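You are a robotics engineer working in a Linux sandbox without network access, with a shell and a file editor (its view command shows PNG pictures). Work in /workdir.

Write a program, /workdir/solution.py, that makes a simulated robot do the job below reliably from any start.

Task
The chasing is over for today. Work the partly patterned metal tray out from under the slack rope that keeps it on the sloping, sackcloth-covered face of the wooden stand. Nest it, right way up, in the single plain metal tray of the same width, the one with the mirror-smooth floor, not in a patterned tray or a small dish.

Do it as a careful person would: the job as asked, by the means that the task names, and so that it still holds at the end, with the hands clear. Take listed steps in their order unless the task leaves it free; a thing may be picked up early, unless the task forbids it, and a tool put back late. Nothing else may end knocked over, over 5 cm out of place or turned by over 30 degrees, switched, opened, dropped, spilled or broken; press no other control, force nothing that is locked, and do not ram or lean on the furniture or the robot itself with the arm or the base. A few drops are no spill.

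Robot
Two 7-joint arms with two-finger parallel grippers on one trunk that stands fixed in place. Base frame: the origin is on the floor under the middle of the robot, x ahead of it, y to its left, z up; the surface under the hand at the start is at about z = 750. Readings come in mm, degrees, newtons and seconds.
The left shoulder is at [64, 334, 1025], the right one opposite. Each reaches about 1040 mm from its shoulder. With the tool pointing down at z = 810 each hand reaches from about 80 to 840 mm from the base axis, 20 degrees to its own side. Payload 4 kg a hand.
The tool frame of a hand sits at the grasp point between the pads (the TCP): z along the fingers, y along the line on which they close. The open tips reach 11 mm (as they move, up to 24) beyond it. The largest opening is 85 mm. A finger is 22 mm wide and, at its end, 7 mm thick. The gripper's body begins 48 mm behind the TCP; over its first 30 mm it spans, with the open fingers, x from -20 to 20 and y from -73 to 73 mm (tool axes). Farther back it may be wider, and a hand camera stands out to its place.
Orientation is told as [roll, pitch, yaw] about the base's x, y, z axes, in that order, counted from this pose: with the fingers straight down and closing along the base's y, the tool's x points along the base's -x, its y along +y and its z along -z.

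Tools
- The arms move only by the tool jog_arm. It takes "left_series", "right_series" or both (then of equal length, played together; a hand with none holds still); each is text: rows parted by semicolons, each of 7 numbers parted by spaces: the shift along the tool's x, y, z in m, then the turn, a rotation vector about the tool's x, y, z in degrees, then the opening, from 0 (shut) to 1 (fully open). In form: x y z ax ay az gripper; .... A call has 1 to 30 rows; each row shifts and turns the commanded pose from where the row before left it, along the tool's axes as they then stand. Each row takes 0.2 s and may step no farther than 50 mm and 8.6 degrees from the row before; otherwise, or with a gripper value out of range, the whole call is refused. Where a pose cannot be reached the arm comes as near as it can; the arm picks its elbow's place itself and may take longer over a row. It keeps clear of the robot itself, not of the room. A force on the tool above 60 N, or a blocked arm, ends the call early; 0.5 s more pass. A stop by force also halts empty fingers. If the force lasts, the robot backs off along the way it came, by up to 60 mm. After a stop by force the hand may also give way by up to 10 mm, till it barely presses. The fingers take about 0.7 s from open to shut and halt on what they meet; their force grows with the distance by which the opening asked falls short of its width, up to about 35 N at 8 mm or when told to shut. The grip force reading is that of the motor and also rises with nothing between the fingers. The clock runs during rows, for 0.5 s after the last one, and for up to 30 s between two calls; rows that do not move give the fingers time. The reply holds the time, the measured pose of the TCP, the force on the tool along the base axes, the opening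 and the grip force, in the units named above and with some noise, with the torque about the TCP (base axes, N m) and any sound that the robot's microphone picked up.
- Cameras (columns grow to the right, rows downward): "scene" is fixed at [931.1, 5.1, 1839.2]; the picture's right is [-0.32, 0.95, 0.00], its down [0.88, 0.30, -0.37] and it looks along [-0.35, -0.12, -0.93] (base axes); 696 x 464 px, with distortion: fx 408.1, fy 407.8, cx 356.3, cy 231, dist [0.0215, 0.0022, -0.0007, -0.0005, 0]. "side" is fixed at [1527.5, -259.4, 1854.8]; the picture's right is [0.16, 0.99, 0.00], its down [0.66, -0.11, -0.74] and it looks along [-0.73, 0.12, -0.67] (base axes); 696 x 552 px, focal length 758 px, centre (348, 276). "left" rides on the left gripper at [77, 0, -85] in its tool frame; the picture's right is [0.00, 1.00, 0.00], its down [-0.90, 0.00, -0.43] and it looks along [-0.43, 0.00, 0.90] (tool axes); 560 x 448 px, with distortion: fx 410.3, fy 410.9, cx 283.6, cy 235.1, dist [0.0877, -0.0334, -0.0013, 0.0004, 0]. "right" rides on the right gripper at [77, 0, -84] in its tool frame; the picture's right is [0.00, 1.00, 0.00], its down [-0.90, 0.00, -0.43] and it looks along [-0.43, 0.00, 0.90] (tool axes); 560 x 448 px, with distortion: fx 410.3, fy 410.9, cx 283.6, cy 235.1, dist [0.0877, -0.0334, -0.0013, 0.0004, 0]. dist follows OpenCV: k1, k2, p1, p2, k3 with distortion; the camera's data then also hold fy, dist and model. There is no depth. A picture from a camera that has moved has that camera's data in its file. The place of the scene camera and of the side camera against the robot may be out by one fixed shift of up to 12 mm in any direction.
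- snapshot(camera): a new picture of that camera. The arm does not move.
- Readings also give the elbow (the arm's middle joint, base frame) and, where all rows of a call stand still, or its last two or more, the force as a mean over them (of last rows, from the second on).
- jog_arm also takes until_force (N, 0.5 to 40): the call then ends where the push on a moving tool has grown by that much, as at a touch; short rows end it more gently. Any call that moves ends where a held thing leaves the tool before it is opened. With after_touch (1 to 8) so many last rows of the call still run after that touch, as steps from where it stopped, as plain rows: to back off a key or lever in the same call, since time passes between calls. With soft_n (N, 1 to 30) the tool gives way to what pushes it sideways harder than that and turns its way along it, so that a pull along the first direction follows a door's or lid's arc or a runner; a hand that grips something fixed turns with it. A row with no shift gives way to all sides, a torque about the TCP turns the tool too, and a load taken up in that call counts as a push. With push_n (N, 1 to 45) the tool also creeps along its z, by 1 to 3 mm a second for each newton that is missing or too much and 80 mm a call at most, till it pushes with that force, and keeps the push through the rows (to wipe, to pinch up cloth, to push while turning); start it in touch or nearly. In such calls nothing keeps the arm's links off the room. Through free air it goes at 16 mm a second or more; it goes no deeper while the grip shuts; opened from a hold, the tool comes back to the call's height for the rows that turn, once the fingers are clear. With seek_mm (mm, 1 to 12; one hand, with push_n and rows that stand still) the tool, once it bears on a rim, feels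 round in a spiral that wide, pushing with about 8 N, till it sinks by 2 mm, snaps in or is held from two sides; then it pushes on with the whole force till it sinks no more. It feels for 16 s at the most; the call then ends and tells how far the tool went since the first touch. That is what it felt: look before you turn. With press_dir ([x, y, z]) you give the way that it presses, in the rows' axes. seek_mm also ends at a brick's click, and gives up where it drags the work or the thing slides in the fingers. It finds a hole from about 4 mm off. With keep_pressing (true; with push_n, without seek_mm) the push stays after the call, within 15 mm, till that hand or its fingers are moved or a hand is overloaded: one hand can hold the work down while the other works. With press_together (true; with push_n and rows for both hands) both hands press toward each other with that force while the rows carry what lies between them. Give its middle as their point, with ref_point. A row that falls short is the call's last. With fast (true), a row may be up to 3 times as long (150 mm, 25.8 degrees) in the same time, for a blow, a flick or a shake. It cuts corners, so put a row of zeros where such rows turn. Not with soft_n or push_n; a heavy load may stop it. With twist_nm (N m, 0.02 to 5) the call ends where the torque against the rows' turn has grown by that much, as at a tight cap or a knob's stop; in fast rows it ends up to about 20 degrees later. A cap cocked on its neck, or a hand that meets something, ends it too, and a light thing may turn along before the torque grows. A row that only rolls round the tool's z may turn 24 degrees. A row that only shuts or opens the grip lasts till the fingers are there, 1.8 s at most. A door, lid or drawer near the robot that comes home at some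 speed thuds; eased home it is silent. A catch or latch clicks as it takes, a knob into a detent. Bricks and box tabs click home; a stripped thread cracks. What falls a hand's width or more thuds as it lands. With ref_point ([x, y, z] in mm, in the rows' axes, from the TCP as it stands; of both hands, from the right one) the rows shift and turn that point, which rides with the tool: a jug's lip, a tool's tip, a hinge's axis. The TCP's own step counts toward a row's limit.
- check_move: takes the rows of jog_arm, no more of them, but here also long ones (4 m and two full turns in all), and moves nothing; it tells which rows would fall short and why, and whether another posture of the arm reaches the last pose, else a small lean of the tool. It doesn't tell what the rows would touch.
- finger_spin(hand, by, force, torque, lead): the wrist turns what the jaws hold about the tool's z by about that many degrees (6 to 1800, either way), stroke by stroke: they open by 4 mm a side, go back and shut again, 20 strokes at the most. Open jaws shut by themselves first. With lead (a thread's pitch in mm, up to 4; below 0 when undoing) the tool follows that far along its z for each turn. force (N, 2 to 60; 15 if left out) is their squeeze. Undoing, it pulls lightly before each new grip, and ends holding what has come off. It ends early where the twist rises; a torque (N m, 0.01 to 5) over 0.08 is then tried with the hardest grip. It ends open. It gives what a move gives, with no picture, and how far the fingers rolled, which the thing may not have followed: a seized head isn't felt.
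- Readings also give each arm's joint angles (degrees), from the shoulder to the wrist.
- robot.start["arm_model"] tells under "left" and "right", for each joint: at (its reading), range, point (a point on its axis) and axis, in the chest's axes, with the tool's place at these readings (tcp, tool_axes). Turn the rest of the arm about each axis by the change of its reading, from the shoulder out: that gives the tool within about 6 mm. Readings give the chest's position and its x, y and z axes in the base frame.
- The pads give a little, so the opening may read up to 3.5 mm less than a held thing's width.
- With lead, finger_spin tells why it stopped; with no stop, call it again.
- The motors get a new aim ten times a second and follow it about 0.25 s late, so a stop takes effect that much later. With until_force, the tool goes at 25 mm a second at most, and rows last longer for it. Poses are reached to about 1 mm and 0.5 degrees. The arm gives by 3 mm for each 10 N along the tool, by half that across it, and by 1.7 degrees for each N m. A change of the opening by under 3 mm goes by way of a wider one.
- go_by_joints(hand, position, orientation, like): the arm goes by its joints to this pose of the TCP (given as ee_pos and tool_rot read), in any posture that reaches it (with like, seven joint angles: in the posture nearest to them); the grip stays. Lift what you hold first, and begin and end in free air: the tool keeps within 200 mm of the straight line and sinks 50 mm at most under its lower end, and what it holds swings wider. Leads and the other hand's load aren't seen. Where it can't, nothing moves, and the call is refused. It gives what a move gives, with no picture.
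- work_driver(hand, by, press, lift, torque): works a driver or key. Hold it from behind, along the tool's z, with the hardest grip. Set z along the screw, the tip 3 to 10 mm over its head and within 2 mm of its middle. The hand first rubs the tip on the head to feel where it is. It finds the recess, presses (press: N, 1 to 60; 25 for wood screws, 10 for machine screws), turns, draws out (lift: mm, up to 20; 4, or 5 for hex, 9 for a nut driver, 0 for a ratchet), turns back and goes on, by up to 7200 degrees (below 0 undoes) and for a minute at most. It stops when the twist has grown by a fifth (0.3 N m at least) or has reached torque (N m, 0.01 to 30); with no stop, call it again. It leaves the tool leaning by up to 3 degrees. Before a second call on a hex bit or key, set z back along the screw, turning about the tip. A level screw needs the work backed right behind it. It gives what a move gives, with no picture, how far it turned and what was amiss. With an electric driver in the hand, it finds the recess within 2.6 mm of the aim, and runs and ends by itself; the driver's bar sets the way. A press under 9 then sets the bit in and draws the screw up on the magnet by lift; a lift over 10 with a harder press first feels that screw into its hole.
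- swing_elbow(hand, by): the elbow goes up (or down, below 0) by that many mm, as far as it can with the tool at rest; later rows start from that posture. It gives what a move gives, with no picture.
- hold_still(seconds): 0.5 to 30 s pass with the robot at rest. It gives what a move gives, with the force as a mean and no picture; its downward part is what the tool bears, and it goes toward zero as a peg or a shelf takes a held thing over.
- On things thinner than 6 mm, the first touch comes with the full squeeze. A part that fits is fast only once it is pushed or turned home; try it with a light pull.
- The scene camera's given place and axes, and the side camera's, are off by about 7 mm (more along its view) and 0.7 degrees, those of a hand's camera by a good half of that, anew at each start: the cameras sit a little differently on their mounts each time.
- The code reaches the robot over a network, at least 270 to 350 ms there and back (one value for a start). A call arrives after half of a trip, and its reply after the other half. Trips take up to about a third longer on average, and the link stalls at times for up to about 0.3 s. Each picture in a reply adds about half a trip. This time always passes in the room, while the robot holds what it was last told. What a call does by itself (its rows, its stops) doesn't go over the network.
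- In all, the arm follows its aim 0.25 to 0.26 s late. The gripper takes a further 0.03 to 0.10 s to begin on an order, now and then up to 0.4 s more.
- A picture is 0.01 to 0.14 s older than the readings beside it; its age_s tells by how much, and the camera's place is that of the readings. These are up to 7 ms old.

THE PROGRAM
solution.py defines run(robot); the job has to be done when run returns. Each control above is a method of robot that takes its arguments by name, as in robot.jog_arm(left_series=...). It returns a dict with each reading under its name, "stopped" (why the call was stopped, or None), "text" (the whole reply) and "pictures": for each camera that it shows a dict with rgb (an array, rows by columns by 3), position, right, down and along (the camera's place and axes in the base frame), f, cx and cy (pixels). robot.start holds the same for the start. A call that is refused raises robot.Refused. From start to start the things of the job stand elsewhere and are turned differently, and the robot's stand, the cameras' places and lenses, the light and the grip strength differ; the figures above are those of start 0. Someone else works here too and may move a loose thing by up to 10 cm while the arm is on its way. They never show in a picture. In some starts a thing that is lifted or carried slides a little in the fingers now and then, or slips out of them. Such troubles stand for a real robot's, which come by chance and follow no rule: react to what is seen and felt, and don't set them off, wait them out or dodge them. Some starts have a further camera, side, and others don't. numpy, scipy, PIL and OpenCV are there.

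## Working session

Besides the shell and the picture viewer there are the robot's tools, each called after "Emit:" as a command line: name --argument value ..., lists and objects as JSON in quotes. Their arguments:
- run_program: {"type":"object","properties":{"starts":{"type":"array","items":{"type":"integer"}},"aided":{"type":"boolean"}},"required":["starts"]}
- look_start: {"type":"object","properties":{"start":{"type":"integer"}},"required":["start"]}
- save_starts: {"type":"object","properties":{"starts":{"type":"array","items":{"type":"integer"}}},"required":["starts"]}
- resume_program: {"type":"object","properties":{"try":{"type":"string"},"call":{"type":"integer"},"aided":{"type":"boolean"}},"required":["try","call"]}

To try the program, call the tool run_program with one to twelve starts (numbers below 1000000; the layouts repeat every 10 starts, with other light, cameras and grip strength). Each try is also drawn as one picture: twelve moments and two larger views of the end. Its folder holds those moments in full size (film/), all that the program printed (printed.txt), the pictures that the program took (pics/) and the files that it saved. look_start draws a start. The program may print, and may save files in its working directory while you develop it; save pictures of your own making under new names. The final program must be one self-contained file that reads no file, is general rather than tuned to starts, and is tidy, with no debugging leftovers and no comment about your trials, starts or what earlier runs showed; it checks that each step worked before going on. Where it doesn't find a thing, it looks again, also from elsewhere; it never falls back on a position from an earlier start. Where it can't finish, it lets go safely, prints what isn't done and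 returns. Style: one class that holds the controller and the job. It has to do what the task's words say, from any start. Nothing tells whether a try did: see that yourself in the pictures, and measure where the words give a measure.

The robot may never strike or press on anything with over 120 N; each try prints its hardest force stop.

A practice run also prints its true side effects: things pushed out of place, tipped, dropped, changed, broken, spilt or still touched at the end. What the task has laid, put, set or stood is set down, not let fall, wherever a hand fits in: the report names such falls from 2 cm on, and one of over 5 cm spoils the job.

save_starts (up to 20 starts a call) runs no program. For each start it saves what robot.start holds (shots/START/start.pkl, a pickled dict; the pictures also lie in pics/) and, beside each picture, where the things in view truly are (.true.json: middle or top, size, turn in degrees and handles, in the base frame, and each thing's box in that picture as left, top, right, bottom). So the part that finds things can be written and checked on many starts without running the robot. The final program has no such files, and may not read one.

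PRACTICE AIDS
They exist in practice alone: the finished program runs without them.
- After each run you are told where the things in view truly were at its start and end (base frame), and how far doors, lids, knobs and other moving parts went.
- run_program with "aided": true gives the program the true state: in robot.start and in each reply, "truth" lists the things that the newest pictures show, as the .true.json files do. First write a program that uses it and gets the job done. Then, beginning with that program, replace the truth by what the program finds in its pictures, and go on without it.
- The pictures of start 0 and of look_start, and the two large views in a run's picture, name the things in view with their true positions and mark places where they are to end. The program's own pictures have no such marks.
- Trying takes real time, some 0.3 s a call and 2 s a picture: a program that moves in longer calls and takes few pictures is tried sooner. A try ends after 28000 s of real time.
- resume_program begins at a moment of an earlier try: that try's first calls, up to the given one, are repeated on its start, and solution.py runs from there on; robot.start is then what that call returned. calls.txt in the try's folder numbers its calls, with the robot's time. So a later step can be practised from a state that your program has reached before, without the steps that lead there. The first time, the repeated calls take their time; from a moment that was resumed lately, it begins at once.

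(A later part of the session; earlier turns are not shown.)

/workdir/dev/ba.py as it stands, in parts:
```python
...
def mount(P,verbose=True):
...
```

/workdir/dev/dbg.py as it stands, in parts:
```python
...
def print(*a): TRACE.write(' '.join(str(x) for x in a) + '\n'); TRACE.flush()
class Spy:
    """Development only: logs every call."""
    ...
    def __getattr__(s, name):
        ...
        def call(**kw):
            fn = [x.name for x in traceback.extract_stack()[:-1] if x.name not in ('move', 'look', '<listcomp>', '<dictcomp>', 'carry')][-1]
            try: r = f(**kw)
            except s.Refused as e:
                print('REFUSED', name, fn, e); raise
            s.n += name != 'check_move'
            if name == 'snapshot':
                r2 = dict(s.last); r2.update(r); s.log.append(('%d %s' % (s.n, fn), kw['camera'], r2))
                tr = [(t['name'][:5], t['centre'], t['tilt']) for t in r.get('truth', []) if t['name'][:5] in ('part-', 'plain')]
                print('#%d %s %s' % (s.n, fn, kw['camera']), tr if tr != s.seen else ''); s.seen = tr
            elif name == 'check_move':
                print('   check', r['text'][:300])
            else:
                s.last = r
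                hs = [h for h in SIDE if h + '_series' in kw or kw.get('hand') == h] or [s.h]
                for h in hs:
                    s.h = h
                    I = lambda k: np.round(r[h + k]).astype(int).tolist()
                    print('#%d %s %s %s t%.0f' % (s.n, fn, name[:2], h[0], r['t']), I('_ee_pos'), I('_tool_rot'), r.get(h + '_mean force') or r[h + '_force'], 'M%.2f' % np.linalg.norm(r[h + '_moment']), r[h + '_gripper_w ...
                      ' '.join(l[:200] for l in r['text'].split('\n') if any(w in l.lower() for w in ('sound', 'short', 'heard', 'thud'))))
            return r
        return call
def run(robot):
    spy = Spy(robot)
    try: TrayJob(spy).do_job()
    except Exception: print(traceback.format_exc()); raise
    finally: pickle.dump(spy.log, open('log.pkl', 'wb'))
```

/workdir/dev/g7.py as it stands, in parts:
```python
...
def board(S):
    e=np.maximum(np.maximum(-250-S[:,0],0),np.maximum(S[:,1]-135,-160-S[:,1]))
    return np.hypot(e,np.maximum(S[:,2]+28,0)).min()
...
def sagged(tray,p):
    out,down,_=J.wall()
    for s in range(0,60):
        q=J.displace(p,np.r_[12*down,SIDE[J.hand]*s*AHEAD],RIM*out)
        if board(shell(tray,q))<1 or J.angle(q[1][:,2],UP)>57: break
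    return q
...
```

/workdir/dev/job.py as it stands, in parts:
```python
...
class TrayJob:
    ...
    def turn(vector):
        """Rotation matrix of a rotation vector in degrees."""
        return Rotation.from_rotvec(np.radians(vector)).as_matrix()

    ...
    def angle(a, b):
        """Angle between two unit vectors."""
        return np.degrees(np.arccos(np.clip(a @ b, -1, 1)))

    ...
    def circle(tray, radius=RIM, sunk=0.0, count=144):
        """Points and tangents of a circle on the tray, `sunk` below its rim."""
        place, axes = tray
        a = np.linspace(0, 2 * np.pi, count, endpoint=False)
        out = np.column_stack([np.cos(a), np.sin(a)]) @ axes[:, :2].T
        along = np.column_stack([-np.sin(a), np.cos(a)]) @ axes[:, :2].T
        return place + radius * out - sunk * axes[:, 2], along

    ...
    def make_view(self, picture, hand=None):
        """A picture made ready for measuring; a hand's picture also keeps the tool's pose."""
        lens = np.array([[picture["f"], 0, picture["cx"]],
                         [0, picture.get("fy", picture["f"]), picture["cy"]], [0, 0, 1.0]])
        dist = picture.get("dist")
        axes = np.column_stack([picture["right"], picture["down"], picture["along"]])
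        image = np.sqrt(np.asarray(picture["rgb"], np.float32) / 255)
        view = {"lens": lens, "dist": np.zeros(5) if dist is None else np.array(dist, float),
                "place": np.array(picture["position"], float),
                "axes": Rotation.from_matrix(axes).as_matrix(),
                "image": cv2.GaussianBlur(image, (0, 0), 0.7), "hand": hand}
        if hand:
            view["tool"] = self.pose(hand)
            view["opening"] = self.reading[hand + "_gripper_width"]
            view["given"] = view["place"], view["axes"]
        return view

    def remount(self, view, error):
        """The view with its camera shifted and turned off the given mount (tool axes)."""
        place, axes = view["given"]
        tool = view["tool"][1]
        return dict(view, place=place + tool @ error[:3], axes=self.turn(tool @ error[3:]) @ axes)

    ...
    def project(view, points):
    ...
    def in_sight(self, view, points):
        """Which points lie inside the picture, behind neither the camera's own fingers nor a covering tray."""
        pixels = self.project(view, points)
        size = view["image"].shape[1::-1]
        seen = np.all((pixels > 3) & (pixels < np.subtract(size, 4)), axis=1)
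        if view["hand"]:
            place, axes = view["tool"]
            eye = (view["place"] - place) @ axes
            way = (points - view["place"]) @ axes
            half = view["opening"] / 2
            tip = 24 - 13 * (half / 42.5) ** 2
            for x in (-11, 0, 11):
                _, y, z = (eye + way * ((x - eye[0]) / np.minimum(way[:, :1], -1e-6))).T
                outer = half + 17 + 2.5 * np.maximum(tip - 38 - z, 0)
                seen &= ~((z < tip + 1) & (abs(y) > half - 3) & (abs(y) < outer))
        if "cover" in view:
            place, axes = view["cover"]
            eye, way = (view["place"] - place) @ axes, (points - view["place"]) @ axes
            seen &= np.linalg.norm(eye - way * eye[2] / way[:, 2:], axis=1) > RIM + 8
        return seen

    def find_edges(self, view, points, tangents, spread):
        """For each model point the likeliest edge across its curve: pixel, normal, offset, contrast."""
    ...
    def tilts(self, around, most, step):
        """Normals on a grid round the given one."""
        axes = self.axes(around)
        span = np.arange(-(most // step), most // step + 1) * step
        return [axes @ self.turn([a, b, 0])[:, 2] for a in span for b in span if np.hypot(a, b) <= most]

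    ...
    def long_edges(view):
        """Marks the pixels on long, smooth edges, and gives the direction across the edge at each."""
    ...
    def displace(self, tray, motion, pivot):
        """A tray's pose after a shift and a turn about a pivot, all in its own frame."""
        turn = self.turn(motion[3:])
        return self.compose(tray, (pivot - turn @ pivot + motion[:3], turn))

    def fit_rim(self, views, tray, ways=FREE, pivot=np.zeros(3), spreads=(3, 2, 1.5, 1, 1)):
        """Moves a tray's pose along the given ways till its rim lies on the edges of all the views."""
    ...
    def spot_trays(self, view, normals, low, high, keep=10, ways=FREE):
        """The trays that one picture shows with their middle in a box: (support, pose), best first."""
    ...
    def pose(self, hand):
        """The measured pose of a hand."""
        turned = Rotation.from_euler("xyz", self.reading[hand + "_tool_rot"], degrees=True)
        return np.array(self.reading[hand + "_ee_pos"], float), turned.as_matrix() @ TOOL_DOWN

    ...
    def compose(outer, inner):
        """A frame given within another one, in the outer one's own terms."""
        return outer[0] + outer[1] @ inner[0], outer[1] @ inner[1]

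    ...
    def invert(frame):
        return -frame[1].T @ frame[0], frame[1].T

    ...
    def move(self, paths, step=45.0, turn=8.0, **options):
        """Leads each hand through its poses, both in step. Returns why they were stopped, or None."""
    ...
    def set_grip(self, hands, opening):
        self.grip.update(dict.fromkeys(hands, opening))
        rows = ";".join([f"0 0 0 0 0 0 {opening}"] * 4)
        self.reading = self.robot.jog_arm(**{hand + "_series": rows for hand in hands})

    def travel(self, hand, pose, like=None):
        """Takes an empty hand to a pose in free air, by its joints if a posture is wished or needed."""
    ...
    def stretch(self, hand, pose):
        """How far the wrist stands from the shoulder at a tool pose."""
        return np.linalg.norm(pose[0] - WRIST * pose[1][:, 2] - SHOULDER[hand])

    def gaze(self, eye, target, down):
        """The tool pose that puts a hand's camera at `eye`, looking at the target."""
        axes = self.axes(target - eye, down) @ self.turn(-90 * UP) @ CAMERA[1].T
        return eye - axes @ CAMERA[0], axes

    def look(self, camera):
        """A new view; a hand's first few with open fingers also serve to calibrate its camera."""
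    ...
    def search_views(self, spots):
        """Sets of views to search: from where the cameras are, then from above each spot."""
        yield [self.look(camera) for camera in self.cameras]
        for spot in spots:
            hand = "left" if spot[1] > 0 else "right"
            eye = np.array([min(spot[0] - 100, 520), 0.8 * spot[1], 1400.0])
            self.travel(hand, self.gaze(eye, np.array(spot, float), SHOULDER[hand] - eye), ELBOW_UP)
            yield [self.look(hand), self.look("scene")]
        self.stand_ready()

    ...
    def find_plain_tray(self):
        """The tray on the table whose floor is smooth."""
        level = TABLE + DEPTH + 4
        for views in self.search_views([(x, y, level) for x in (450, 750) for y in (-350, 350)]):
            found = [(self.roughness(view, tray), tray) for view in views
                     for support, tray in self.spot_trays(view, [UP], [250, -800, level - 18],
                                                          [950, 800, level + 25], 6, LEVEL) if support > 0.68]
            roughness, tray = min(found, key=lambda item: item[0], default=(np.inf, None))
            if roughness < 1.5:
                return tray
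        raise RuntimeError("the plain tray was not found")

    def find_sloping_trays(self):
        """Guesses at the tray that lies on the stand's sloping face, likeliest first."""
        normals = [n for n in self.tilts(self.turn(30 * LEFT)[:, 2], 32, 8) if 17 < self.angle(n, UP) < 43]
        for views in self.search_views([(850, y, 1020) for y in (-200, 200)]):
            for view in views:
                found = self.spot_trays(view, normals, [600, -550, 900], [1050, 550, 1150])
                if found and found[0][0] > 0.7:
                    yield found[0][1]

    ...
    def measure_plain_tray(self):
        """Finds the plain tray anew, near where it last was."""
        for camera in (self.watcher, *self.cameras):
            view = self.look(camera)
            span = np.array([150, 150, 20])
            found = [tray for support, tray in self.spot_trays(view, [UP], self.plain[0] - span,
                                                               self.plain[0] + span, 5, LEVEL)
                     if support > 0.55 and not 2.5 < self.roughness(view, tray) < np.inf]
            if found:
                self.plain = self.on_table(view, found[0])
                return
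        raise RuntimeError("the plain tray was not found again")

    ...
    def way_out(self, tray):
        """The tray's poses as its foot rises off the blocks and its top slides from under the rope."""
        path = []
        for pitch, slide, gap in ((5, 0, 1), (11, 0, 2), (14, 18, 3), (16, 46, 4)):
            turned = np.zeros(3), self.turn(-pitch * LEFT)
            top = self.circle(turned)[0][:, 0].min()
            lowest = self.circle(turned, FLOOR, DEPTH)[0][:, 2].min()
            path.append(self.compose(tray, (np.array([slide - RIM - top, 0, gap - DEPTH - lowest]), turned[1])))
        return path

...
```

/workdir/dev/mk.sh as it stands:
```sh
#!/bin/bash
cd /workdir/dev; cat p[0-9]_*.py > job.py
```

View /workdir/view/a.png

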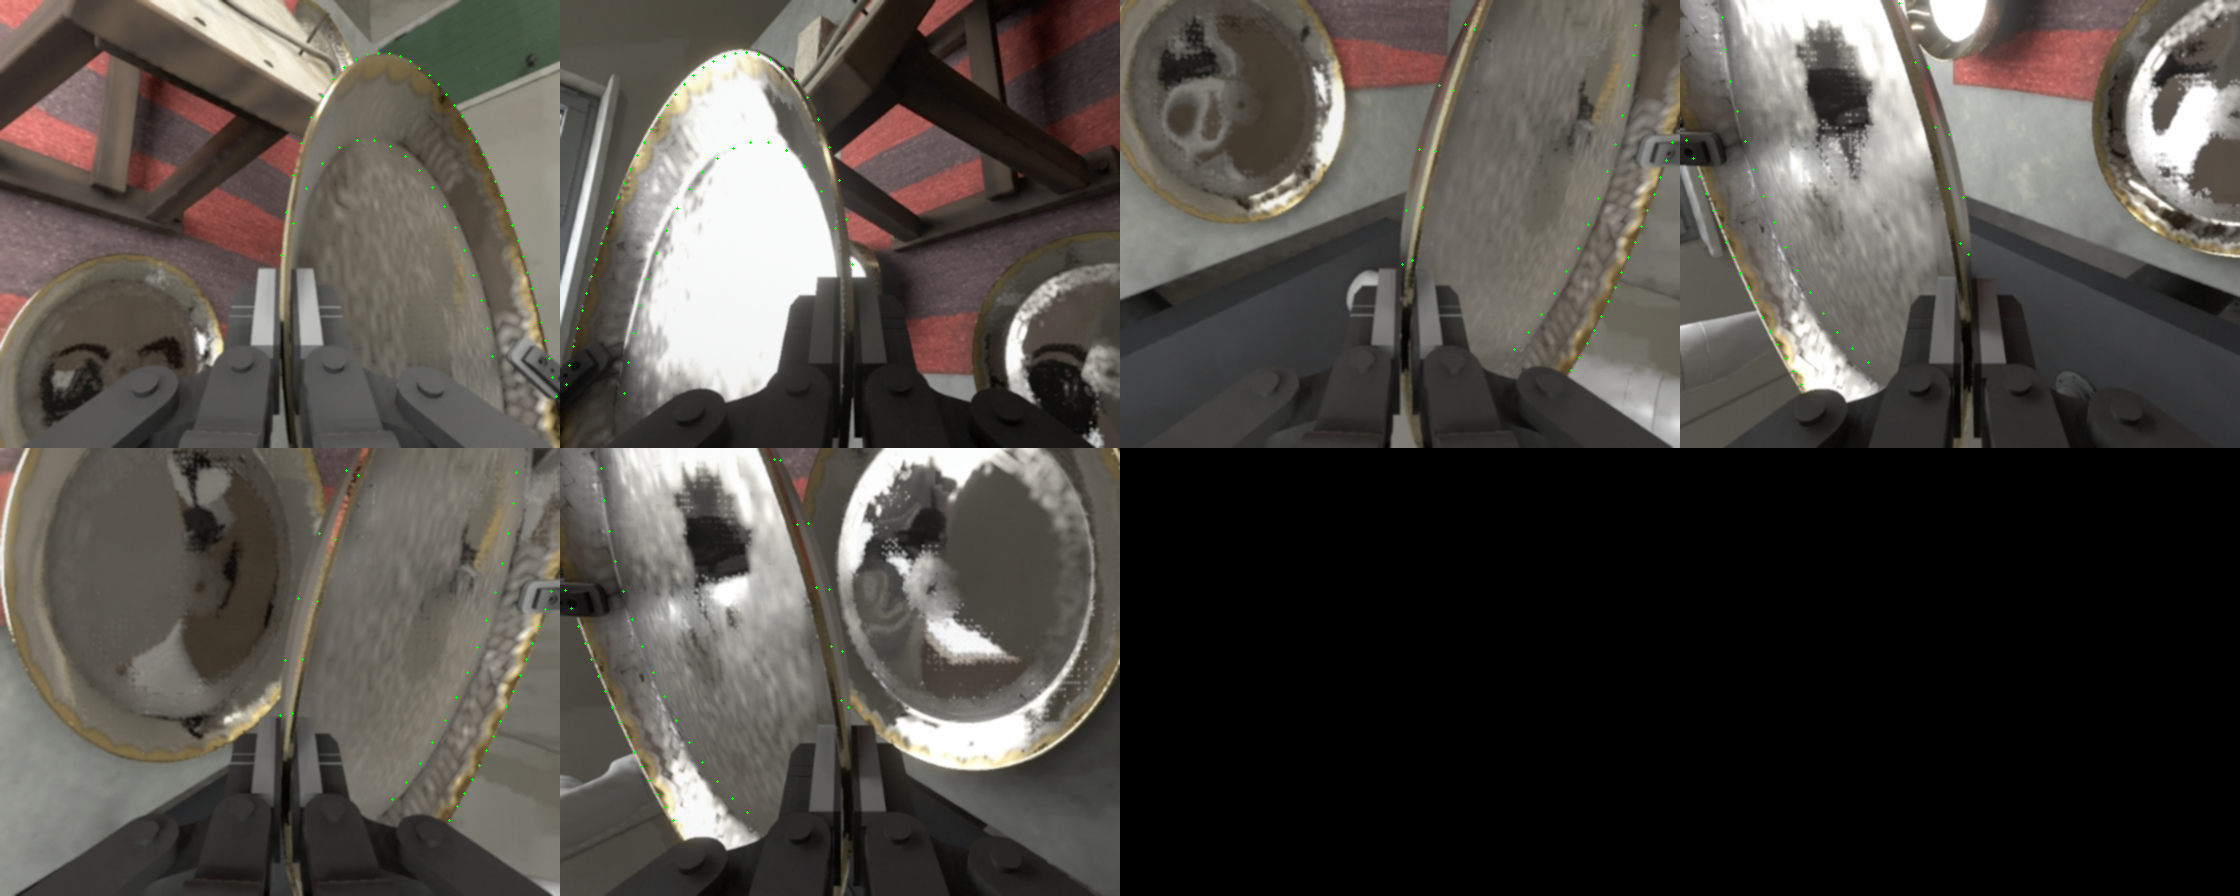

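```bash
cd /workdir/dev; mkdir -p old3; cp p*_*.py dbg.py old3/
cat > p0_head.py <<'E'
"""Works the part-chased tray out from under its rope and nests it in the plain tray.

Both hands pinch the tray's wall, one at each side. To reach the stand they come in skewed, the
fingers pointing forward; on the way back they swing square, to have room at the plain tray.

Lengths are in mm and angles in degrees. A tray's pose is a frame (place, axes) at the middle
of its rim, with z out of its hollow. A tool pose is a frame of the same kind.
"""
import cv2
import numpy as np
from scipy.optimize import least_squares
from scipy.spatial.transform import Rotation, Slerp

RIM, LIP, FLOOR = 145.0, 140.0, 114.0                   # tray: radii of its edge, wall top and floor
DEPTH, WALL = 28.0, 42.0                                # tray: depth, slope of the wall
BITE = 27.0                                             # how far a finger reaches down the wall
TABLE = 750.0
AHEAD, LEFT, UP = np.eye(3)
UPRIGHT = np.eye(3)
FREE = np.diag([30, 30, 30, 10, 10, 0.0])[:5]           # likely shifts and tilts of a tray in a fit
LEVEL = np.diag([30, 30, 30, 1, 1, 0.0])[:5]
TOOL_DOWN = np.diag([-1.0, 1.0, -1.0])
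SIDE = {"left": 1, "right": -1}
SHOULDER = {hand: np.array([62.0, 330.0 * side, 1025.0]) for hand, side in SIDE.items()}
ELBOW_UP = [0, 10, 0, 80, 0, 50, 0]                     # joint angles of a working posture
REACH = 718.0                                           # most from the shoulder to the wrist
WRIST = 309.5                                           # from the wrist's middle to the TCP
CAMERA = (np.array([77.0, 0.0, -85.0]),                 # a hand's camera in its tool frame
          Rotation.from_euler("zy", [90, -25.5], degrees=True).as_matrix())


class TrayJob:
    def __init__(self, robot):
        self.robot = robot
        self.reading = robot.start
        self.cameras = [name for name in ("scene", "side", *SIDE) if name in robot.start["pictures"]]
        self.mount = {hand: np.zeros(6) for hand in SIDE}       # each camera's error on its mount
        self.open_views = {hand: [] for hand in SIDE}
        self.grip = {hand: 1.0 for hand in SIDE}
        self.skew = {}                                          # the hands that are on the tray
        self.tray = self.stand = self.plain = None              # its pose now, at first; the plain tray's
E
python3 - <<'E'
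s=open('p2_vis.py').read()
old=s[s.index('        if "cover" in view:'):s.index('        return seen\n')]
new='''        if "cover" in view:
            place, axes = view["cover"]
            eye, way = (view["place"] - place) @ axes, (points - view["place"]) @ axes
            for radius, sunk in ((RIM, 0), (FLOOR, DEPTH)):
                crossing = eye - way * (eye[2] + sunk) / way[:, 2:]
                seen &= np.linalg.norm(crossing[:, :2], axis=1) > radius + 5
'''
open('p2_vis.py','w').write(s.replace(old,new))
E
cat > p4_job.py <<'E'

    # ------------------------------------------------------------------ looking for the trays

    def search_views(self, spots):
        """Sets of views to search: from where the cameras are, then from above each spot."""
        yield [self.look(camera) for camera in self.cameras]
        for spot in spots:
            hand = "left" if spot[1] > 0 else "right"
            eye = np.array([min(spot[0] - 100, 520), 0.8 * spot[1], 1400.0])
            self.travel(hand, self.gaze(eye, np.array(spot, float), SHOULDER[hand] - eye), ELBOW_UP)
            yield [self.look(hand), self.look("scene")]
        self.stand_ready()

    def stand_ready(self):
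        for hand, side in SIDE.items():
            self.travel(hand, (np.array([380.0, 340.0 * side, 1250.0]), TOOL_DOWN))

    def find_plain_tray(self):
        """The tray on the table whose floor is smooth."""
        level = TABLE + DEPTH + 4
        for views in self.search_views([(x, y, level) for x in (450, 750) for y in (-350, 350)]):
            found = [(self.roughness(view, tray), tray) for view in views
                     for support, tray in self.spot_trays(view, [UP], [250, -800, level - 18],
                                                          [950, 800, level + 25], 6, LEVEL) if support > 0.68]
            roughness, tray = min(found, key=lambda item: item[0], default=(np.inf, None))
            if roughness < 1.5:
                return tray
        raise RuntimeError("the plain tray was not found")

    def find_sloping_trays(self):
        """Guesses at the tray that lies on the stand's sloping face, likeliest first."""
        normals = [n for n in self.tilts(self.turn(30 * LEFT)[:, 2], 32, 8) if 17 < self.angle(n, UP) < 43]
        for views in self.search_views([(850, y, 1020) for y in (-200, 200)]):
            for view in views:
                found = self.spot_trays(view, normals, [600, -550, 900], [1050, 550, 1150])
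                if found and found[0][0] > 0.7:
                    yield found[0][1]

    def best_fit(self, views, guesses, ways=FREE, pivot=np.zeros(3)):
        """Fits each guess to all the views together; gives the best one's mean support and its pose."""
        trays = [self.fit_rim(views, guess, ways, pivot, (6, 4, 3, 2, 1.5, 1, 1)) for guess in guesses]
        found = [(np.mean([self.support(view, tray) for view in views]), tray) for tray in trays]
        support, (place, axes) = max(found, key=lambda item: item[0], default=(0, (UP, UPRIGHT)))
        return support, (place, self.axes(axes[:, 2]))

    def measure_work_tray(self, guess):
        """The tray's pose from two near looks of each hand, or None if it isn't there."""
        views = []
        for hand, side in SIDE.items():
            for offset, like in (((-200, 160, 380), ELBOW_UP), ((-90, 270, 250), None)):
                eye = guess[0] + np.multiply(offset, [1, side, 1])
                self.travel(hand, self.gaze(eye, guess[0], SHOULDER[hand] - eye), like)
                views.append(self.look(hand))
        views = [self.remount(view, self.mount[view["hand"]]) for view in views]
        normals = self.tilts(guess[1][:, 2], 8, 4)
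        support, tray = self.best_fit(views, [tray for view in views for _, tray in
                                              self.spot_trays(view, normals, guess[0] - 120, guess[0] + 120, 5)[:1]])
        return tray if support > 0.55 else None

    def measure_plain_tray(self):
        """Finds the plain tray anew, looking past the held one. Tells whether it was seen."""
        span = np.array([150, 150, 15])
        for cameras in (list(SIDE), self.cameras):
            views = [dict(self.look(camera), cover=self.tray) for camera in cameras]
            guesses = [self.plain] + [tray for view in views for _, tray in self.spot_trays(
                view, [UP], self.plain[0] - span, self.plain[0] + span, 4, LEVEL)[:1]]
            views = [view for view in views if self.in_sight(view, self.circle(self.plain)[0]).sum() > 50]
            support, plain = self.best_fit(views, guesses if views else [], LEVEL)
            if support > 0.55:
                self.plain = plain
                return True
        return False

    def measure_held_tray(self):
        """Corrects the pose of the tray that both hands hold for what it has slid between the pads."""
        views = [self.look(hand) for hand in SIDE]
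        pivot = LIP / np.tan(np.radians(WALL)) * UP
        guesses = [self.displace(self.tray, np.array([0, 0, 0, roll, pitch, 0]), pivot)
                   for roll in (-4, 0, 4) for pitch in (-4, 0, 4)]
        support, tray = self.best_fit(views, guesses, np.diag([3, 1, 2, 4, 4, 0.0])[:5], pivot)
        if support > 0.55:
            self.tray = tray

    def measure_sagged_tray(self, views, hand):
        """The pose of the tray that one hand holds, after whatever it has slid, twisted and sagged."""
        out, down, normal = self.wall(hand)
        pivot = LIP * out + 10 * down
        ways = np.array([[*down, 0, 0, 0], [0, 0, 0, *normal], [0, 0, 0, *(SIDE[hand] * AHEAD)],
                         [*normal, 0, 0, 0], [0, 0, 0, *down]])
        grid = np.mgrid[-4:25:4, -24:25:2, -3:31:1.5].reshape(3, -1).T
        motions = grid @ ways[:3]
        rim = self.circle((-pivot, UPRIGHT), count=48)[0]
        rims = rim @ self.turn(motions[:, 3:]).transpose(0, 2, 1) + pivot + motions[:, None, :3]
        score = sum(self.edge_nearness(view, self.tray[0] + rims @ self.tray[1].T) for view in views)
        guesses = []
        for _ in range(4):
            best = np.argmax(score)
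            score[np.all(abs(grid - grid[best]) <= [8, 4, 3], axis=1)] = 0
            guesses.append(self.displace(self.tray, motions[best], pivot))
        return self.best_fit(views, guesses, ways * np.array([[3], [3], [3], [0.3], [0.5]]), pivot)

    def edge_nearness(self, view, curves):
        """For each closed curve of points, how near it runs to long edges of its own direction."""
        marked, across = self.long_edges(view)
        gaps = np.array([cv2.distanceTransform(np.uint8(~(marked & (abs(np.cos(across - k * np.pi / 8)) > 0.94))),
                                               cv2.DIST_L2, 3) for k in range(8)])
        pixels = self.project(view, curves)
        along = np.roll(pixels, 1, axis=1) - np.roll(pixels, -1, axis=1)
        way = np.rint(np.arctan2(along[..., 0], -along[..., 1]) * 8 / np.pi).astype(int) % 8
        inside = np.clip(np.rint(pixels).astype(int), 0, np.subtract(marked.shape[::-1], 1))
        return np.exp(-gaps[way, inside[..., 1], inside[..., 0]] ** 2 / 32).mean(axis=1)

    # ------------------------------------------------------------------ holding

    @staticmethod
    def wall(hand):
        """At a hand's side of a tray: the way out, the way down the wall, the wall's normal."""
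        out = SIDE[hand] * LEFT
        cos, sin = np.cos(np.radians(WALL)), np.sin(np.radians(WALL))
        return out, -cos * out - sin * UP, cos * UP - sin * out

    def pinch(self, hand, skew, offset=0.0):
        """The tool's pose for a hold on the tray's wall, the fingers skewed toward the tray's x."""
        out, down, _ = self.wall(hand)
        cos, sin = np.cos(np.radians(skew)), np.sin(np.radians(skew))
        z, x = cos * down + sin * AHEAD, cos * AHEAD - sin * down
        tip = LIP * out + (BITE - 11 * sin) * down + 14 * sin * AHEAD
        return self.compose(self.tray, (tip - 24 * z + offset, np.column_stack([x, np.cross(z, x), z])))

    def least_skew(self, hand, offset=0.0):
        """The least skew with which a hand reaches its hold and can bring the tray forward from there."""
        return next((skew for skew in range(45, 76)
                     if self.stretch(hand, self.pinch(hand, skew, offset)) < REACH), 76)

    def slip_over(self, hand):
        """Slips a hand's fingers over the wall till the lower one meets the board. Tells if it did."""
        _, down, normal = self.wall(hand)
        skew = self.least_skew(hand)
        above, before, near = (self.pinch(hand, self.least_skew(hand, offset), offset) for offset in
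                               (-31 * down + 25 * UP, -31 * down - normal, -15 * down - normal))
        self.grip[hand] = 0.2
        self.move({hand: [above]})
        if not self.move({hand: [before, near]}, 4, 2, until_force=5):
            self.move({hand: [self.pinch(hand, skew, depth * down) for depth in (-5, 11)]}, 2, 1, until_force=3)
            depth = (self.pose(hand)[0] - self.pinch(hand, skew)[0]) @ self.tray[1] @ down
            if -5 < depth < 10:
                self.move({hand: [self.pinch(hand, skew, depth * down + 2 * normal)]}, 2)
                self.skew[hand] = skew
                return True
        self.move({hand: [before, above]}, 10)
        return False

    def has_wall(self, hand):
        return 1.0 < self.reading[hand + "_gripper_width"] < 9

    def carry(self, path, step=40.0, turn=5.0, **options):
        """Leads the held tray through its poses. Returns why it was stopped, or None."""
        holds = {hand: self.compose(self.invert(self.tray), self.pose(hand)) for hand in self.skew}
        paths = {hand: [self.compose(pose, hold) for pose in path] for hand, hold in holds.items()}
        stopped = self.move(paths, step, turn, **options)
        places, axes = zip(*(self.compose(self.pose(hand), self.invert(hold)) for hand, hold in holds.items()))
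        self.tray = np.mean(places, axis=0), Rotation.from_matrix(axes).mean().as_matrix()
        return stopped

    def seat(self, skews, deeper=0.0):
        """Eases the grips till they only cradle the wall, swings the hands to new skews and shuts them."""
        if SNUG: self.set_grip(skews, SNUG)
        self.move({hand: [self.pinch(hand, k, deeper * self.wall(hand)[1])] for hand, k in skews.items()}, 5, 5)
        self.set_grip(skews, 0.0)
        self.skew.update(skews)

    def join(self, hand):
        """Brings a free hand on to the tray that the other holds."""
        (holder,) = self.skew
        _, down, normal = self.wall(hand)
        views = [self.look(holder)]
        for offset in ((-130, 300, 200), (-40, 300, 130)):
            eye = self.tray[0] + np.multiply(offset, [1, SIDE[hand], 1])
            self.travel(hand, self.gaze(eye, self.tray[0] - 30 * UP, SHOULDER[hand] - eye))
            views.append(self.look(hand))
        support, self.tray = self.measure_sagged_tray(views, holder)
        print("JOIN", support)
        skew = self.least_skew(hand)
        self.grip[hand] = 0.3
        self.move({hand: [self.pinch(hand, skew, -55 * down)]}, 30)
        self.move({hand: [self.pinch(hand, skew)]}, 4, until_force=4)
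        self.set_grip([hand], 0.0)
        self.skew[hand] = skew
        self.seat({holder: self.skew[holder]})

    # ------------------------------------------------------------------ the job

    def way_out(self):
        """The tray's poses as its foot rises off the blocks and its top slides from under the rope."""
        path = []
        for pitch, slide, gap in ((5, 0, 1), (11, 0, 2), (14, 18, 3), (16, 46, 4)):
            turned = np.zeros(3), self.turn(-pitch * LEFT)
            top = self.circle(turned)[0][:, 0].min()
            lowest = self.circle(turned, FLOOR, DEPTH)[0][:, 2].min()
            path.append(self.compose(self.stand, (np.array([slide - RIM - top, 0, gap - DEPTH - lowest]), turned[1])))
        return path

    def take_from_stand(self):
        for guess in self.find_sloping_trays():
            self.tray = self.stand = self.measure_work_tray(guess)
            if self.stand:
                break
        skews = {hand: self.least_skew(hand) for hand in SIDE}
        for hand in SIDE:
            if skews[hand] <= max(60, min(skews.values())):
                if not self.slip_over(hand):
                    raise RuntimeError("no hold")
        self.set_grip(self.skew, 0.0)

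    def work_free(self):
        self.carry(self.way_out(), 8, 3)
        (x, y, z), normal = self.stand[0], self.stand[1][:, 2]
        middle = np.clip(y, -110, 110)
        self.carry([(np.array([x + 45, y, z + 70]), self.axes(normal + 3 * UP)),
                    (np.array([x + 25, y, z + 140]), self.axes(normal + 5 * UP)),
                    (np.array([x - 30, middle, z + 175]), UPRIGHT)], 30)
        for hand in SIDE:
            if hand not in self.skew:
                self.join(hand)
        self.carry([(np.array([x - 100, middle, z + 180]), UPRIGHT),
                    (np.array([x - 310, (middle + self.plain[0][1]) / 2, z + 175]), UPRIGHT)])
        self.measure_held_tray()
        self.seat(dict.fromkeys(SIDE, 0), 4)

    def nest(self):
        x, _, z = self.stand[0]
        column = np.array([min(self.plain[0][0], x - 400), self.plain[0][1], 0])
        self.carry([(column + (z + 165) * UP, UPRIGHT), (column + (self.plain[0][2] + 200) * UP, UPRIGHT)])
        if not self.measure_plain_tray():
            raise RuntimeError("the plain tray was not found again")
        place, axes = self.plain
        self.carry([(place + 130 * UP, UPRIGHT), (place + 45 * UP, axes)], 30)
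        self.carry([(place + 2 * UP, axes)], 3, until_force=4)
        self.let_go()

    def let_go(self):
        self.carry([(self.tray[0] + 4 * UP, self.tray[1])], 3)
        self.set_grip(self.skew, 0.12)
        ways = {hand: self.tray[1] @ self.wall(hand)[1] for hand in self.skew}
        self.move({hand: [(self.pose(hand)[0] - 38 * down, self.pose(hand)[1])] for hand, down in ways.items()}, 4)
        self.skew = {}
        self.grip.update(dict.fromkeys(ways, 1.0))
        self.move({hand: [(self.pose(hand)[0] - 70 * down + 130 * UP, self.pose(hand)[1])]
                   for hand, down in ways.items()})

    def is_nested(self):
        views = [self.look(hand) for hand in SIDE]
        support, self.tray = self.best_fit(views, [(self.plain[0] + 6 * UP, self.plain[1])])
        print("FINAL", support, self.tray[0] - self.plain[0], self.angle(self.tray[1][:, 2], self.plain[1][:, 2]),
              [self.roughness(view, self.tray) for view in views])

    def do_job(self):
        self.stand_ready()
        self.plain = self.find_plain_tray()
        self.take_from_stand()
        self.work_free()
        self.nest()
        self.is_nested()
E
python3 - <<'E'
s=open('dbg.py').read()
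s=s.replace('''def run(robot):
    spy = Spy(robot)
    try: TrayJob(spy).do_job()''','''class Dev(TrayJob):
    def rel(s, tag):
        T = [t for t in s.robot.r.snapshot(camera='scene').get('truth', []) if t['name'].startswith(('part', 'plain'))] if 'truth' in s.robot.start else []
        W = [t for t in T if t['name'].startswith('part')]; P = [t for t in T if t['name'].startswith('plain')]
        r = s.reading; o = ['REL %-7s t%.0f' % (tag[:7], r['t'])]
        if W and s.tray: o += [s.tray[1].T @ (np.array(W[0]['centre']) - s.tray[0]) + 14 * UP, 'tilt %d/%.0f' % (W[0]['tilt'], s.angle(s.tray[1][:, 2], UP))]
        if P and 'plain' in tag: o += ['plain', np.array(P[0]['centre']) - s.plain[0] + 14 * UP]
        print(*o, *['w%.1f g%.0f F%s M%.2f' % (r[h + '_gripper_width'], r[h + '_grip_force'], np.round(r[h + '_force']).astype(int), np.linalg.norm(r[h + '_moment'])) for h in SIDE], (r['stopped'] or '')[:40])
    def best_fit(s, *a, **k):
        r = TrayJob.best_fit(s, *a, **k); print('FIT', traceback.extract_stack()[-2].name, '%.2f' % r[0], r[1][0], np.degrees(r[1][1][:2, 2])); return r
def wrap(name):
    def f(s, *a, **k):
        r = getattr(TrayJob, name)(s, *a, **k); s.rel(name.replace('measure_', '')); return r
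    setattr(Dev, name, f)
for name in ('take_from_stand', 'carry', 'seat', 'measure_held_tray', 'measure_plain_tray', 'let_go', 'join'): wrap(name)
def run(robot):
    spy = Spy(robot)
    try: Dev(spy).do_job()''').replace("'<dictcomp>', 'carry')","'<dictcomp>', 'carry', 'f')")
open('dbg.py','w').write(s)
E
./mk.sh; (cat job.py dbg.py; echo "SNUG=0.05") > ../solution.py; python3 -c "import sys; sys.path.insert(0,'/workdir'); import os; os.chdir('/tmp'); import solution"
```

```text
(no output)
```

Emit:
run_program --starts '[23,30,4,1]' --aided true

```text
start 23: the program ran to its end; ended at 118 s after 64 calls; force stops 0; side effects: work tray was dropped, not set down; part-chased metal tray was let fall 15 cm into its place; picture: runs/012_start23/film.png
truly, at the start (base frame, mm): part-chased metal tray middle [887.0, -66.0, 1020.0], turned 90.0 degrees; plain metal tray middle [442.0, -178.0, 768.0], turned 154.0 degrees
truly, at the end (base frame, mm): part-chased metal tray middle [474.0, -148.0, 790.0], turned 89.0 degrees; plain metal tray middle [442.0, -181.0, 768.0], turned 154.0 degrees; petal-patterned metal dish middle [627.0, 206.0, 806.0], turned 170.0 degrees; petal-patterned metal dish middle [627.0, 206.0, 801.0], turned 130.0 degrees; petal-patterned metal dish middle [628.0, 206.0, 796.0], turned 90.0 degrees; petal-patterned metal dish middle [628.0, 207.0, 791.0], turned 150.0 degrees; petal-patterned metal dish middle [629.0, 207.0, 786.0], turned 110.0 degrees; petal-patterned metal dish middle [629.0, 207.0, 781.0], turned 170.0 degrees; petal-patterned metal dish middle [629.0, 207.0, 776.0], turned 130.0 degrees; petal-patterned metal dish middle [630.0, 207.0, 771.0], turned 90.0 degrees

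start 30: the program ran to its end; ended at 122 s after 62 calls; force stops 0; side effects: none; picture: runs/012_start30/film.png
truly, at the start (base frame, mm): part-chased metal tray middle [887.0, -16.0, 1020.0], turned 90.0 degrees; plain metal tray middle [467.0, -286.0, 768.0], turned -87.0 degrees; bottle cap middle [817.0, 401.0, 1029.0], turned 110.0 degrees
truly, at the end (base frame, mm): part-chased metal tray middle [467.0, -287.0, 773.0], turned 90.0 degrees; plain metal tray middle [467.0, -287.0, 768.0], turned -86.0 degrees; crescent punch middle [420.0, -580.0, 756.0], turned -180.0 degrees; green-banded liner punch middle [420.0, -660.0, 756.0], turned 178.0 degrees; black-banded dot punch middle [410.0, -730.0, 756.0], turned -173.0 degrees; slack keeper rope middle [828.0, -99.0, 941.0]; blue-banded ring punch middle [420.0, -800.0, 756.0], turned 174.0 degrees; petal-patterned metal dish middle [627.0, 256.0, 806.0], turned 170.0 degrees; petal-patterned metal dish middle [627.0, 256.0, 801.0], turned 130.0 degrees; petal-patterned metal dish middle [628.0, 257.0, 796.0], turned 90.0 degrees; petal-patterned metal dish middle [628.0, 257.0, 791.0], turned 150.0 degrees; petal-patterned metal dish middle [629.0, 257.0, 786.0], turned 110.0 degrees

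start 4: the program ran to its end; ended at 125 s after 71 calls; force stops 0; side effects: work tray was dropped, not set down; part-chased metal tray was let fall 21 cm into its place; picture: runs/012_start4/film.png
truly, at the start (base frame, mm): part-chased metal tray middle [887.0, 234.0, 1020.0], turned 90.0 degrees; plain metal tray middle [436.0, 47.0, 768.0], turned 165.0 degrees
truly, at the end (base frame, mm): part-chased metal tray middle [439.0, 12.0, 787.0], turned 90.0 degrees; plain metal tray middle [437.0, 45.0, 768.0], turned 164.0 degrees

start 1: the program ran to its end; ended at 133 s after 71 calls; force stops 0; side effects: none; picture: runs/012_start1/film.png
truly, at the start (base frame, mm): part-chased metal tray middle [887.0, -266.0, 1020.0], turned 90.0 degrees; plain metal tray middle [400.0, -375.0, 767.0], turned 88.0 degrees
truly, at the end (base frame, mm): part-chased metal tray middle [399.0, -371.0, 772.0], turned 92.0 degrees; plain metal tray middle [400.0, -371.0, 767.0], turned 87.0 degrees; crescent punch middle [420.0, -830.0, 756.0], turned -180.0 degrees; petal-patterned metal dish middle [627.0, 6.0, 806.0], turned 170.0 degrees; petal-patterned metal dish middle [627.0, 6.0, 801.0], turned 130.0 degrees; petal-patterned metal dish middle [628.0, 7.0, 796.0], turned 90.0 degrees; petal-patterned metal dish middle [628.0, 7.0, 791.0], turned 150.0 degrees; petal-patterned metal dish middle [629.0, 7.0, 786.0], turned 110.0 degrees; petal-patterned metal dish middle [629.0, 7.0, 781.0], turned 170.0 degrees; petal-patterned metal dish middle [629.0, 7.0, 776.0], turned 130.0 degrees; petal-patterned metal dish middle [630.0, 8.0, 771.0], turned 90.0 degrees
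```

```bash
cd /workdir/runs; for s in 23 4 30 1; do echo == $s; grep -E "^(REL|FIT|JOIN|FINAL|REFUSED)" 012_start$s/trace.txt | cut -c1-190; done
```

```text
== 23
FIT measure_work_tray 0.67 [ 893.8  -64.6 1029.6] [28.4  6.8]
REL take_fr t66 [-0.2 -0.1  2.7] tilt 30/31 w3.6 g28 F[ 0  2 -1] M0.25 w3.7 g28 F[ 1 -2  0] M0.25 
REL carry   t70 [0.6 1.1 2.4] tilt 15/16 w3.6 g28 F[ 0  2 -2] M0.22 w3.7 g28 F[-1 -3  0] M0.24 
REL carry   t73 [0.5 0.6 3. ] tilt 1/0 w3.6 g28 F[ 0  4 -2] M0.28 w3.7 g27 F[ 0 -4 -2] M0.27 
REL carry   t77 [ 2.3 -1.5  4.1] tilt 1/0 w3.6 g28 F[-1  3  0] M0.27 w3.7 g28 F[ 0 -3 -4] M0.28 
FIT measure_held_tray 0.82 [ 586.5 -122.  1206.4] [-1.5  1.3]
REL held_tr t77 [ 0.2 -0.7  0.6] tilt 1/2 w3.6 g28 F[-1  3  0] M0.27 w3.7 g28 F[ 0 -3 -4] M0.28 
REL seat    t89 [-0.9  1.3 -0.4] tilt 1/2 w3.7 g28 F[ 0  2 -1] M0.27 w3.7 g4 F[ 1 -3 -4] M0.10 
REL carry   t91 [-1.2  1.9 -0.7] tilt 1/2 w3.7 g27 F[-2  0 -1] M0.22 w3.7 g28 F[ 1 -3 -2] M0.08 stopped in row 2 (right hand): the held 
FIT measure_plain_tray 0.00 [0. 0. 1.] [0. 0.]
FIT measure_plain_tray 0.80 [ 445.7 -169.   772.9] [-1.1 -0.5]
REL plain_t t91 [-1.2  1.9 -0.7] tilt 1/2 plain [-3.7 -9.   9.1] w3.7 g27 F[-2  0 -1] M0.22 w3.7 g28 F[ 1 -3 -2] M0.08 stopped in row 2 (right hand): the held 
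REL carry   t100 [-0.6  2.7 -2. ] tilt 2/1 w4.0 g28 F[1 2 1] M0.47 w4.0 g28 F[-2 -2 -5] M0.68 
REL carry   t106 [-0.2  3.7 -1.9] tilt 5/1 w5.1 g29 F[2 3 3] M0.86 w5.0 g29 F[-3 -2 -8] M0.71 
REL carry   t108 [-0.2  2.7 -1.5] tilt 5/1 w5.1 g30 F[2 2 2] M0.85 w5.2 g29 F[-2 -2 -7] M0.71 
REL let_go  t117 [  -7.2   14.7 -171.3] tilt 10/1 w84.9 g0 F[-1  0  0] M0.04 w85.1 g0 F[0 0 0] M0.02 
FIT is_nested 0.44 [ 451.1 -169.4  773.5] [-9.2 -3.6]
FINAL 0.44471652126719363 [ 5.5 -0.4  0.6] 8.772681129584479 [np.float32(1.417525), inf]
== 4
FIT measure_work_tray 0.74 [ 896.   238.5 1028.7] [27.7  6.5]
REL take_fr t56 [-3.4 -3.3  1.6] tilt 30/30 w3.8 g28 F[0 0 0] M0.32 w85.5 g0 F[0 0 1] M0.02 
REL carry   t60 [-3.1 -3.4 -1.3] tilt 15/15 w3.8 g27 F[ 0  0 -3] M0.41 w85.5 g0 F[0 1 0] M0.01 
REL carry   t64 [-0.5 -3.4 -3.8] tilt 2/0 w4.3 g28 F[ 2 11 -3] M0.68 w85.6 g0 F[-1 -9  0] M0.47 
FIT measure_sagged_tray 0.45 [ 860.2  112.2 1179. ] [ 2.9 -4.5]
JOIN 0.4450952306054477
REL seat    t85 [-0.8 -3.9  5.3] tilt 4/5 w3.6 g28 F[ 1 -3 -1] M0.20 w3.6 g27 F[-3  2 -3] M0.43 
REL join    t85 [-0.8 -2.9  5.2] tilt 4/5 w3.6 g28 F[ 1 -3 -1] M0.20 w3.6 g27 F[-3  2 -3] M0.43 
REL carry   t89 [-0.8 -3.   4.8] tilt 1/0 w3.8 g27 F[ 1  1 -1] M0.31 w3.6 g28 F[-2 -1 -4] M0.43 
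FIT measure_held_tray 0.72 [ 586.5   78.8 1209.1] [-0.9  0.6]
REL held_tr t89 [-0.7 -2.6  0.9] tilt 1/1 w3.8 g27 F[ 1  1 -1] M0.31 w3.6 g28 F[-2 -1 -4] M0.43 
REL seat    t97 [-0.7 -0.6 -0.1] tilt 0/1 w3.6 g27 F[ 0  3 -2] M0.08 w3.6 g27 F[ 0 -3  0] M0.21 
REL carry   t101 [-0.5  0.1  1. ] tilt 2/1 w3.6 g27 F[ 0 -3 -5] M0.36 w3.9 g28 F[0 4 1] M0.51 
FIT measure_plain_tray 0.81 [428.9 103.1 665.5] [-3.9 -0.5]
REL plain_t t101 [-0.5  0.1  1. ] tilt 2/1 plain [  7.1 -56.1 116.5] w3.6 g27 F[ 0 -3 -5] M0.36 w3.9 g28 F[0 4 1] M0.51 
REL carry   t105 [0.1 0.3 0.5] tilt 3/1 w4.1 g28 F[ 0 -4 -6] M0.58 w3.9 g28 F[0 3 3] M0.63 
REL carry   t114 [ 0.1 -0.   0.5] tilt 8/2 w5.2 g29 F[-1 -2 -9] M0.72 w6.1 g30 F[2 3 6] M1.25 
REL carry   t116 [-0.1 -0.2  0.5] tilt 8/2 w5.6 g30 F[-2 -3 -9] M0.69 w6.5 g31 F[1 2 5] M1.30 
REL let_go  t123 [   4.1  -49.3 -223.8] tilt 7/2 w84.6 g0 F[0 0 0] M0.01 w85.3 g0 F[ 0 -1 -1] M0.04 
FIT is_nested 0.38 [426.2 109.1 676.9] [-6.2  0.9]
FINAL 0.3787610237390514 [-2.8  6.  11.4] 2.6320620329452793 [inf, inf]
== 30
FIT measure_work_tray 0.70 [ 893.7  -12.5 1030.3] [28.4  6.7]
REL take_fr t68 [ 1.2 -2.1  2.4] tilt 30/31 w3.5 g19 F[0 2 0] M0.22 w3.5 g18 F[-1 -3  0] M0.12 
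REL carry   t72 [ 1.3 -1.5  2.2] tilt 16/16 w3.5 g19 F[ 0  4 -2] M0.22 w3.5 g18 F[ 0 -2 -1] M0.06 
REL carry   t76 [ 0.9 -1.8  2.8] tilt 1/0 w4.2 g19 F[-1  4 -2] M0.28 w3.5 g19 F[ 1 -4 -3] M0.17 
REL carry   t80 [ 3.  -0.3  4. ] tilt 1/0 w3.4 g18 F[ 0  0 -2] M0.23 w3.5 g18 F[ 0  0 -1] M0.19 
FIT measure_held_tray 0.71 [ 584.5 -148.6 1211.1] [-0.3 -0.2]
REL held_tr t80 [ 1.4 -0.5 -0.1] tilt 1/0 w3.4 g18 F[ 0  0 -2] M0.23 w3.5 g18 F[ 0  0 -1] M0.19 
REL seat    t92 [ 1.4 -0.5 -2.1] tilt 1/0 w3.5 g18 F[1 2 0] M0.17 w4.1 g19 F[ 1 -3  1] M0.23 
REL carry   t98 [ 2.2 -3.6 -2.3] tilt 1/0 w3.5 g19 F[0 2 1] M0.24 w3.7 g19 F[ 1 -2  0] M0.16 
FIT measure_plain_tray 0.00 [0. 0. 1.] [0. 0.]
FIT measure_plain_tray 0.62 [ 473.6 -286.   790.7] [-2.4 -4.7]
REL plain_t t98 [ 2.2 -3.6 -2.3] tilt 1/0 plain [-6.6 -0.  -8.7] w3.5 g19 F[0 2 1] M0.24 w3.7 g19 F[ 1 -2  0] M0.16 
REL carry   t107 [ 1.8 -2.8 -2.8] tilt 5/5 w3.5 g19 F[0 3 0] M0.18 w3.7 g18 F[ 1 -2  1] M0.10 
REL carry   t110 [ 1.2 -3.4 -2.4] tilt 5/5 w3.5 g19 F[0 3 0] M0.17 w3.7 g18 F[ 0 -1  1] M0.13 stopped in row 11 (right hand): the forc
REL carry   t113 [ 1.9 -4.1 -1.8] tilt 5/5 w4.0 g19 F[0 2 0] M0.24 w3.7 g18 F[ 1 -2  0] M0.09 
REL let_go  t120 [ -7.2  -5.4 -29.4] tilt 2/5 w85.0 g0 F[ 0  0 -1] M0.07 w84.7 g0 F[0 0 0] M0.07 
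FIT is_nested 0.51 [ 467.8 -286.1  795.6] [ 1.3 -4.3]
FINAL 0.5141332170898641 [-5.9 -0.1  4.8] 3.7431449780250934 [np.float32(2.2926028), inf]
== 1
FIT measure_work_tray 0.70 [ 893.3 -266.5 1030.9] [27.8  6.6]
REL take_fr t57 [ 0.7 -1.1  1.7] tilt 30/30 w85.2 g0 F[1 1 1] M0.01 w3.5 g31 F[-1  0 -2] M0.09 
REL carry   t61 [-0.   1.6 -1.6] tilt 17/16 w85.2 g0 F[0 0 0] M0.05 w4.1 g31 F[0 0 0] M0.45 
REL carry   t65 [-1.1  0.5 -7.9] tilt 4/1 w85.2 g0 F[-5 12 -1] M0.32 w4.4 g32 F[  5 -12  -4] M0.68 
FIT measure_sagged_tray 0.46 [ 866.4 -122.6 1201. ] [1.8 2.5]
JOIN 0.46162184197404627
REL seat    t85 [-4.1  6.   4.1] tilt 2/3 w3.7 g30 F[-1 -1  0] M0.18 w3.9 g31 F[0 2 0] M0.29 
REL join    t85 [-4.1  6.   4.1] tilt 2/3 w3.7 g30 F[-1 -1  0] M0.18 w3.9 g31 F[0 2 0] M0.29 
REL carry   t90 [-8.5  3.8  1.6] tilt 2/0 w3.7 g30 F[ 0  3 -3] M0.16 w3.9 g30 F[ 0 -3  0] M0.26 
FIT measure_held_tray 0.69 [ 577.7 -237.7 1211.2] [ 1.3 -0.3]
REL held_tr t90 [-1.3  2.6 -1.2] tilt 2/1 w3.7 g30 F[ 0  3 -3] M0.16 w3.9 g30 F[ 0 -3  0] M0.26 
REL seat    t103 [-0.3  2.6 -1.2] tilt 1/1 w3.6 g30 F[0 2 0] M0.18 w3.7 g31 F[ 1 -2 -1] M0.25 
REL carry   t108 [ 0.4  2.  -1.1] tilt 0/0 w3.6 g30 F[ 1 -2  1] M0.23 w3.3 g30 F[0 2 0] M0.09 
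FIT measure_plain_tray 0.00 [0. 0. 1.] [0. 0.]
FIT measure_plain_tray 0.73 [ 398.3 -375.8  774. ] [-0.4 -0.6]
REL plain_t t108 [ 0.4  2.  -1.1] tilt 0/0 plain [1.7 0.8 7. ] w3.6 g30 F[ 1 -2  1] M0.23 w3.3 g30 F[0 2 0] M0.09 
REL carry   t117 [ 0.2  3.4 -1.2] tilt 1/1 w3.6 g30 F[ 1 -1  1] M0.01 w3.3 g31 F[0 2 0] M0.22 
REL carry   t120 [ 0.   2.7 -2.5] tilt 1/1 w3.6 g30 F[-1 -3  0] M0.07 w3.9 g31 F[0 1 1] M0.16 stopped in row 9 (right hand): the force
REL carry   t122 [ 0.3  3.3 -1.7] tilt 1/1 w3.6 g30 F[ 0 -2  1] M0.05 w3.9 g31 F[0 3 0] M0.11 
REL let_go  t131 [  1.1   4.1 -20.7] tilt 1/1 w85.3 g0 F[ 0 -1  0] M0.01 w84.5 g0 F[0 0 0] M0.02 
FIT is_nested 0.73 [ 398.  -374.   786.5] [-1.9 -0.3]
FINAL 0.7307672459234698 [-0.3  1.8 12.5] 1.501135144331547 [np.float32(1.6308603), inf]
```

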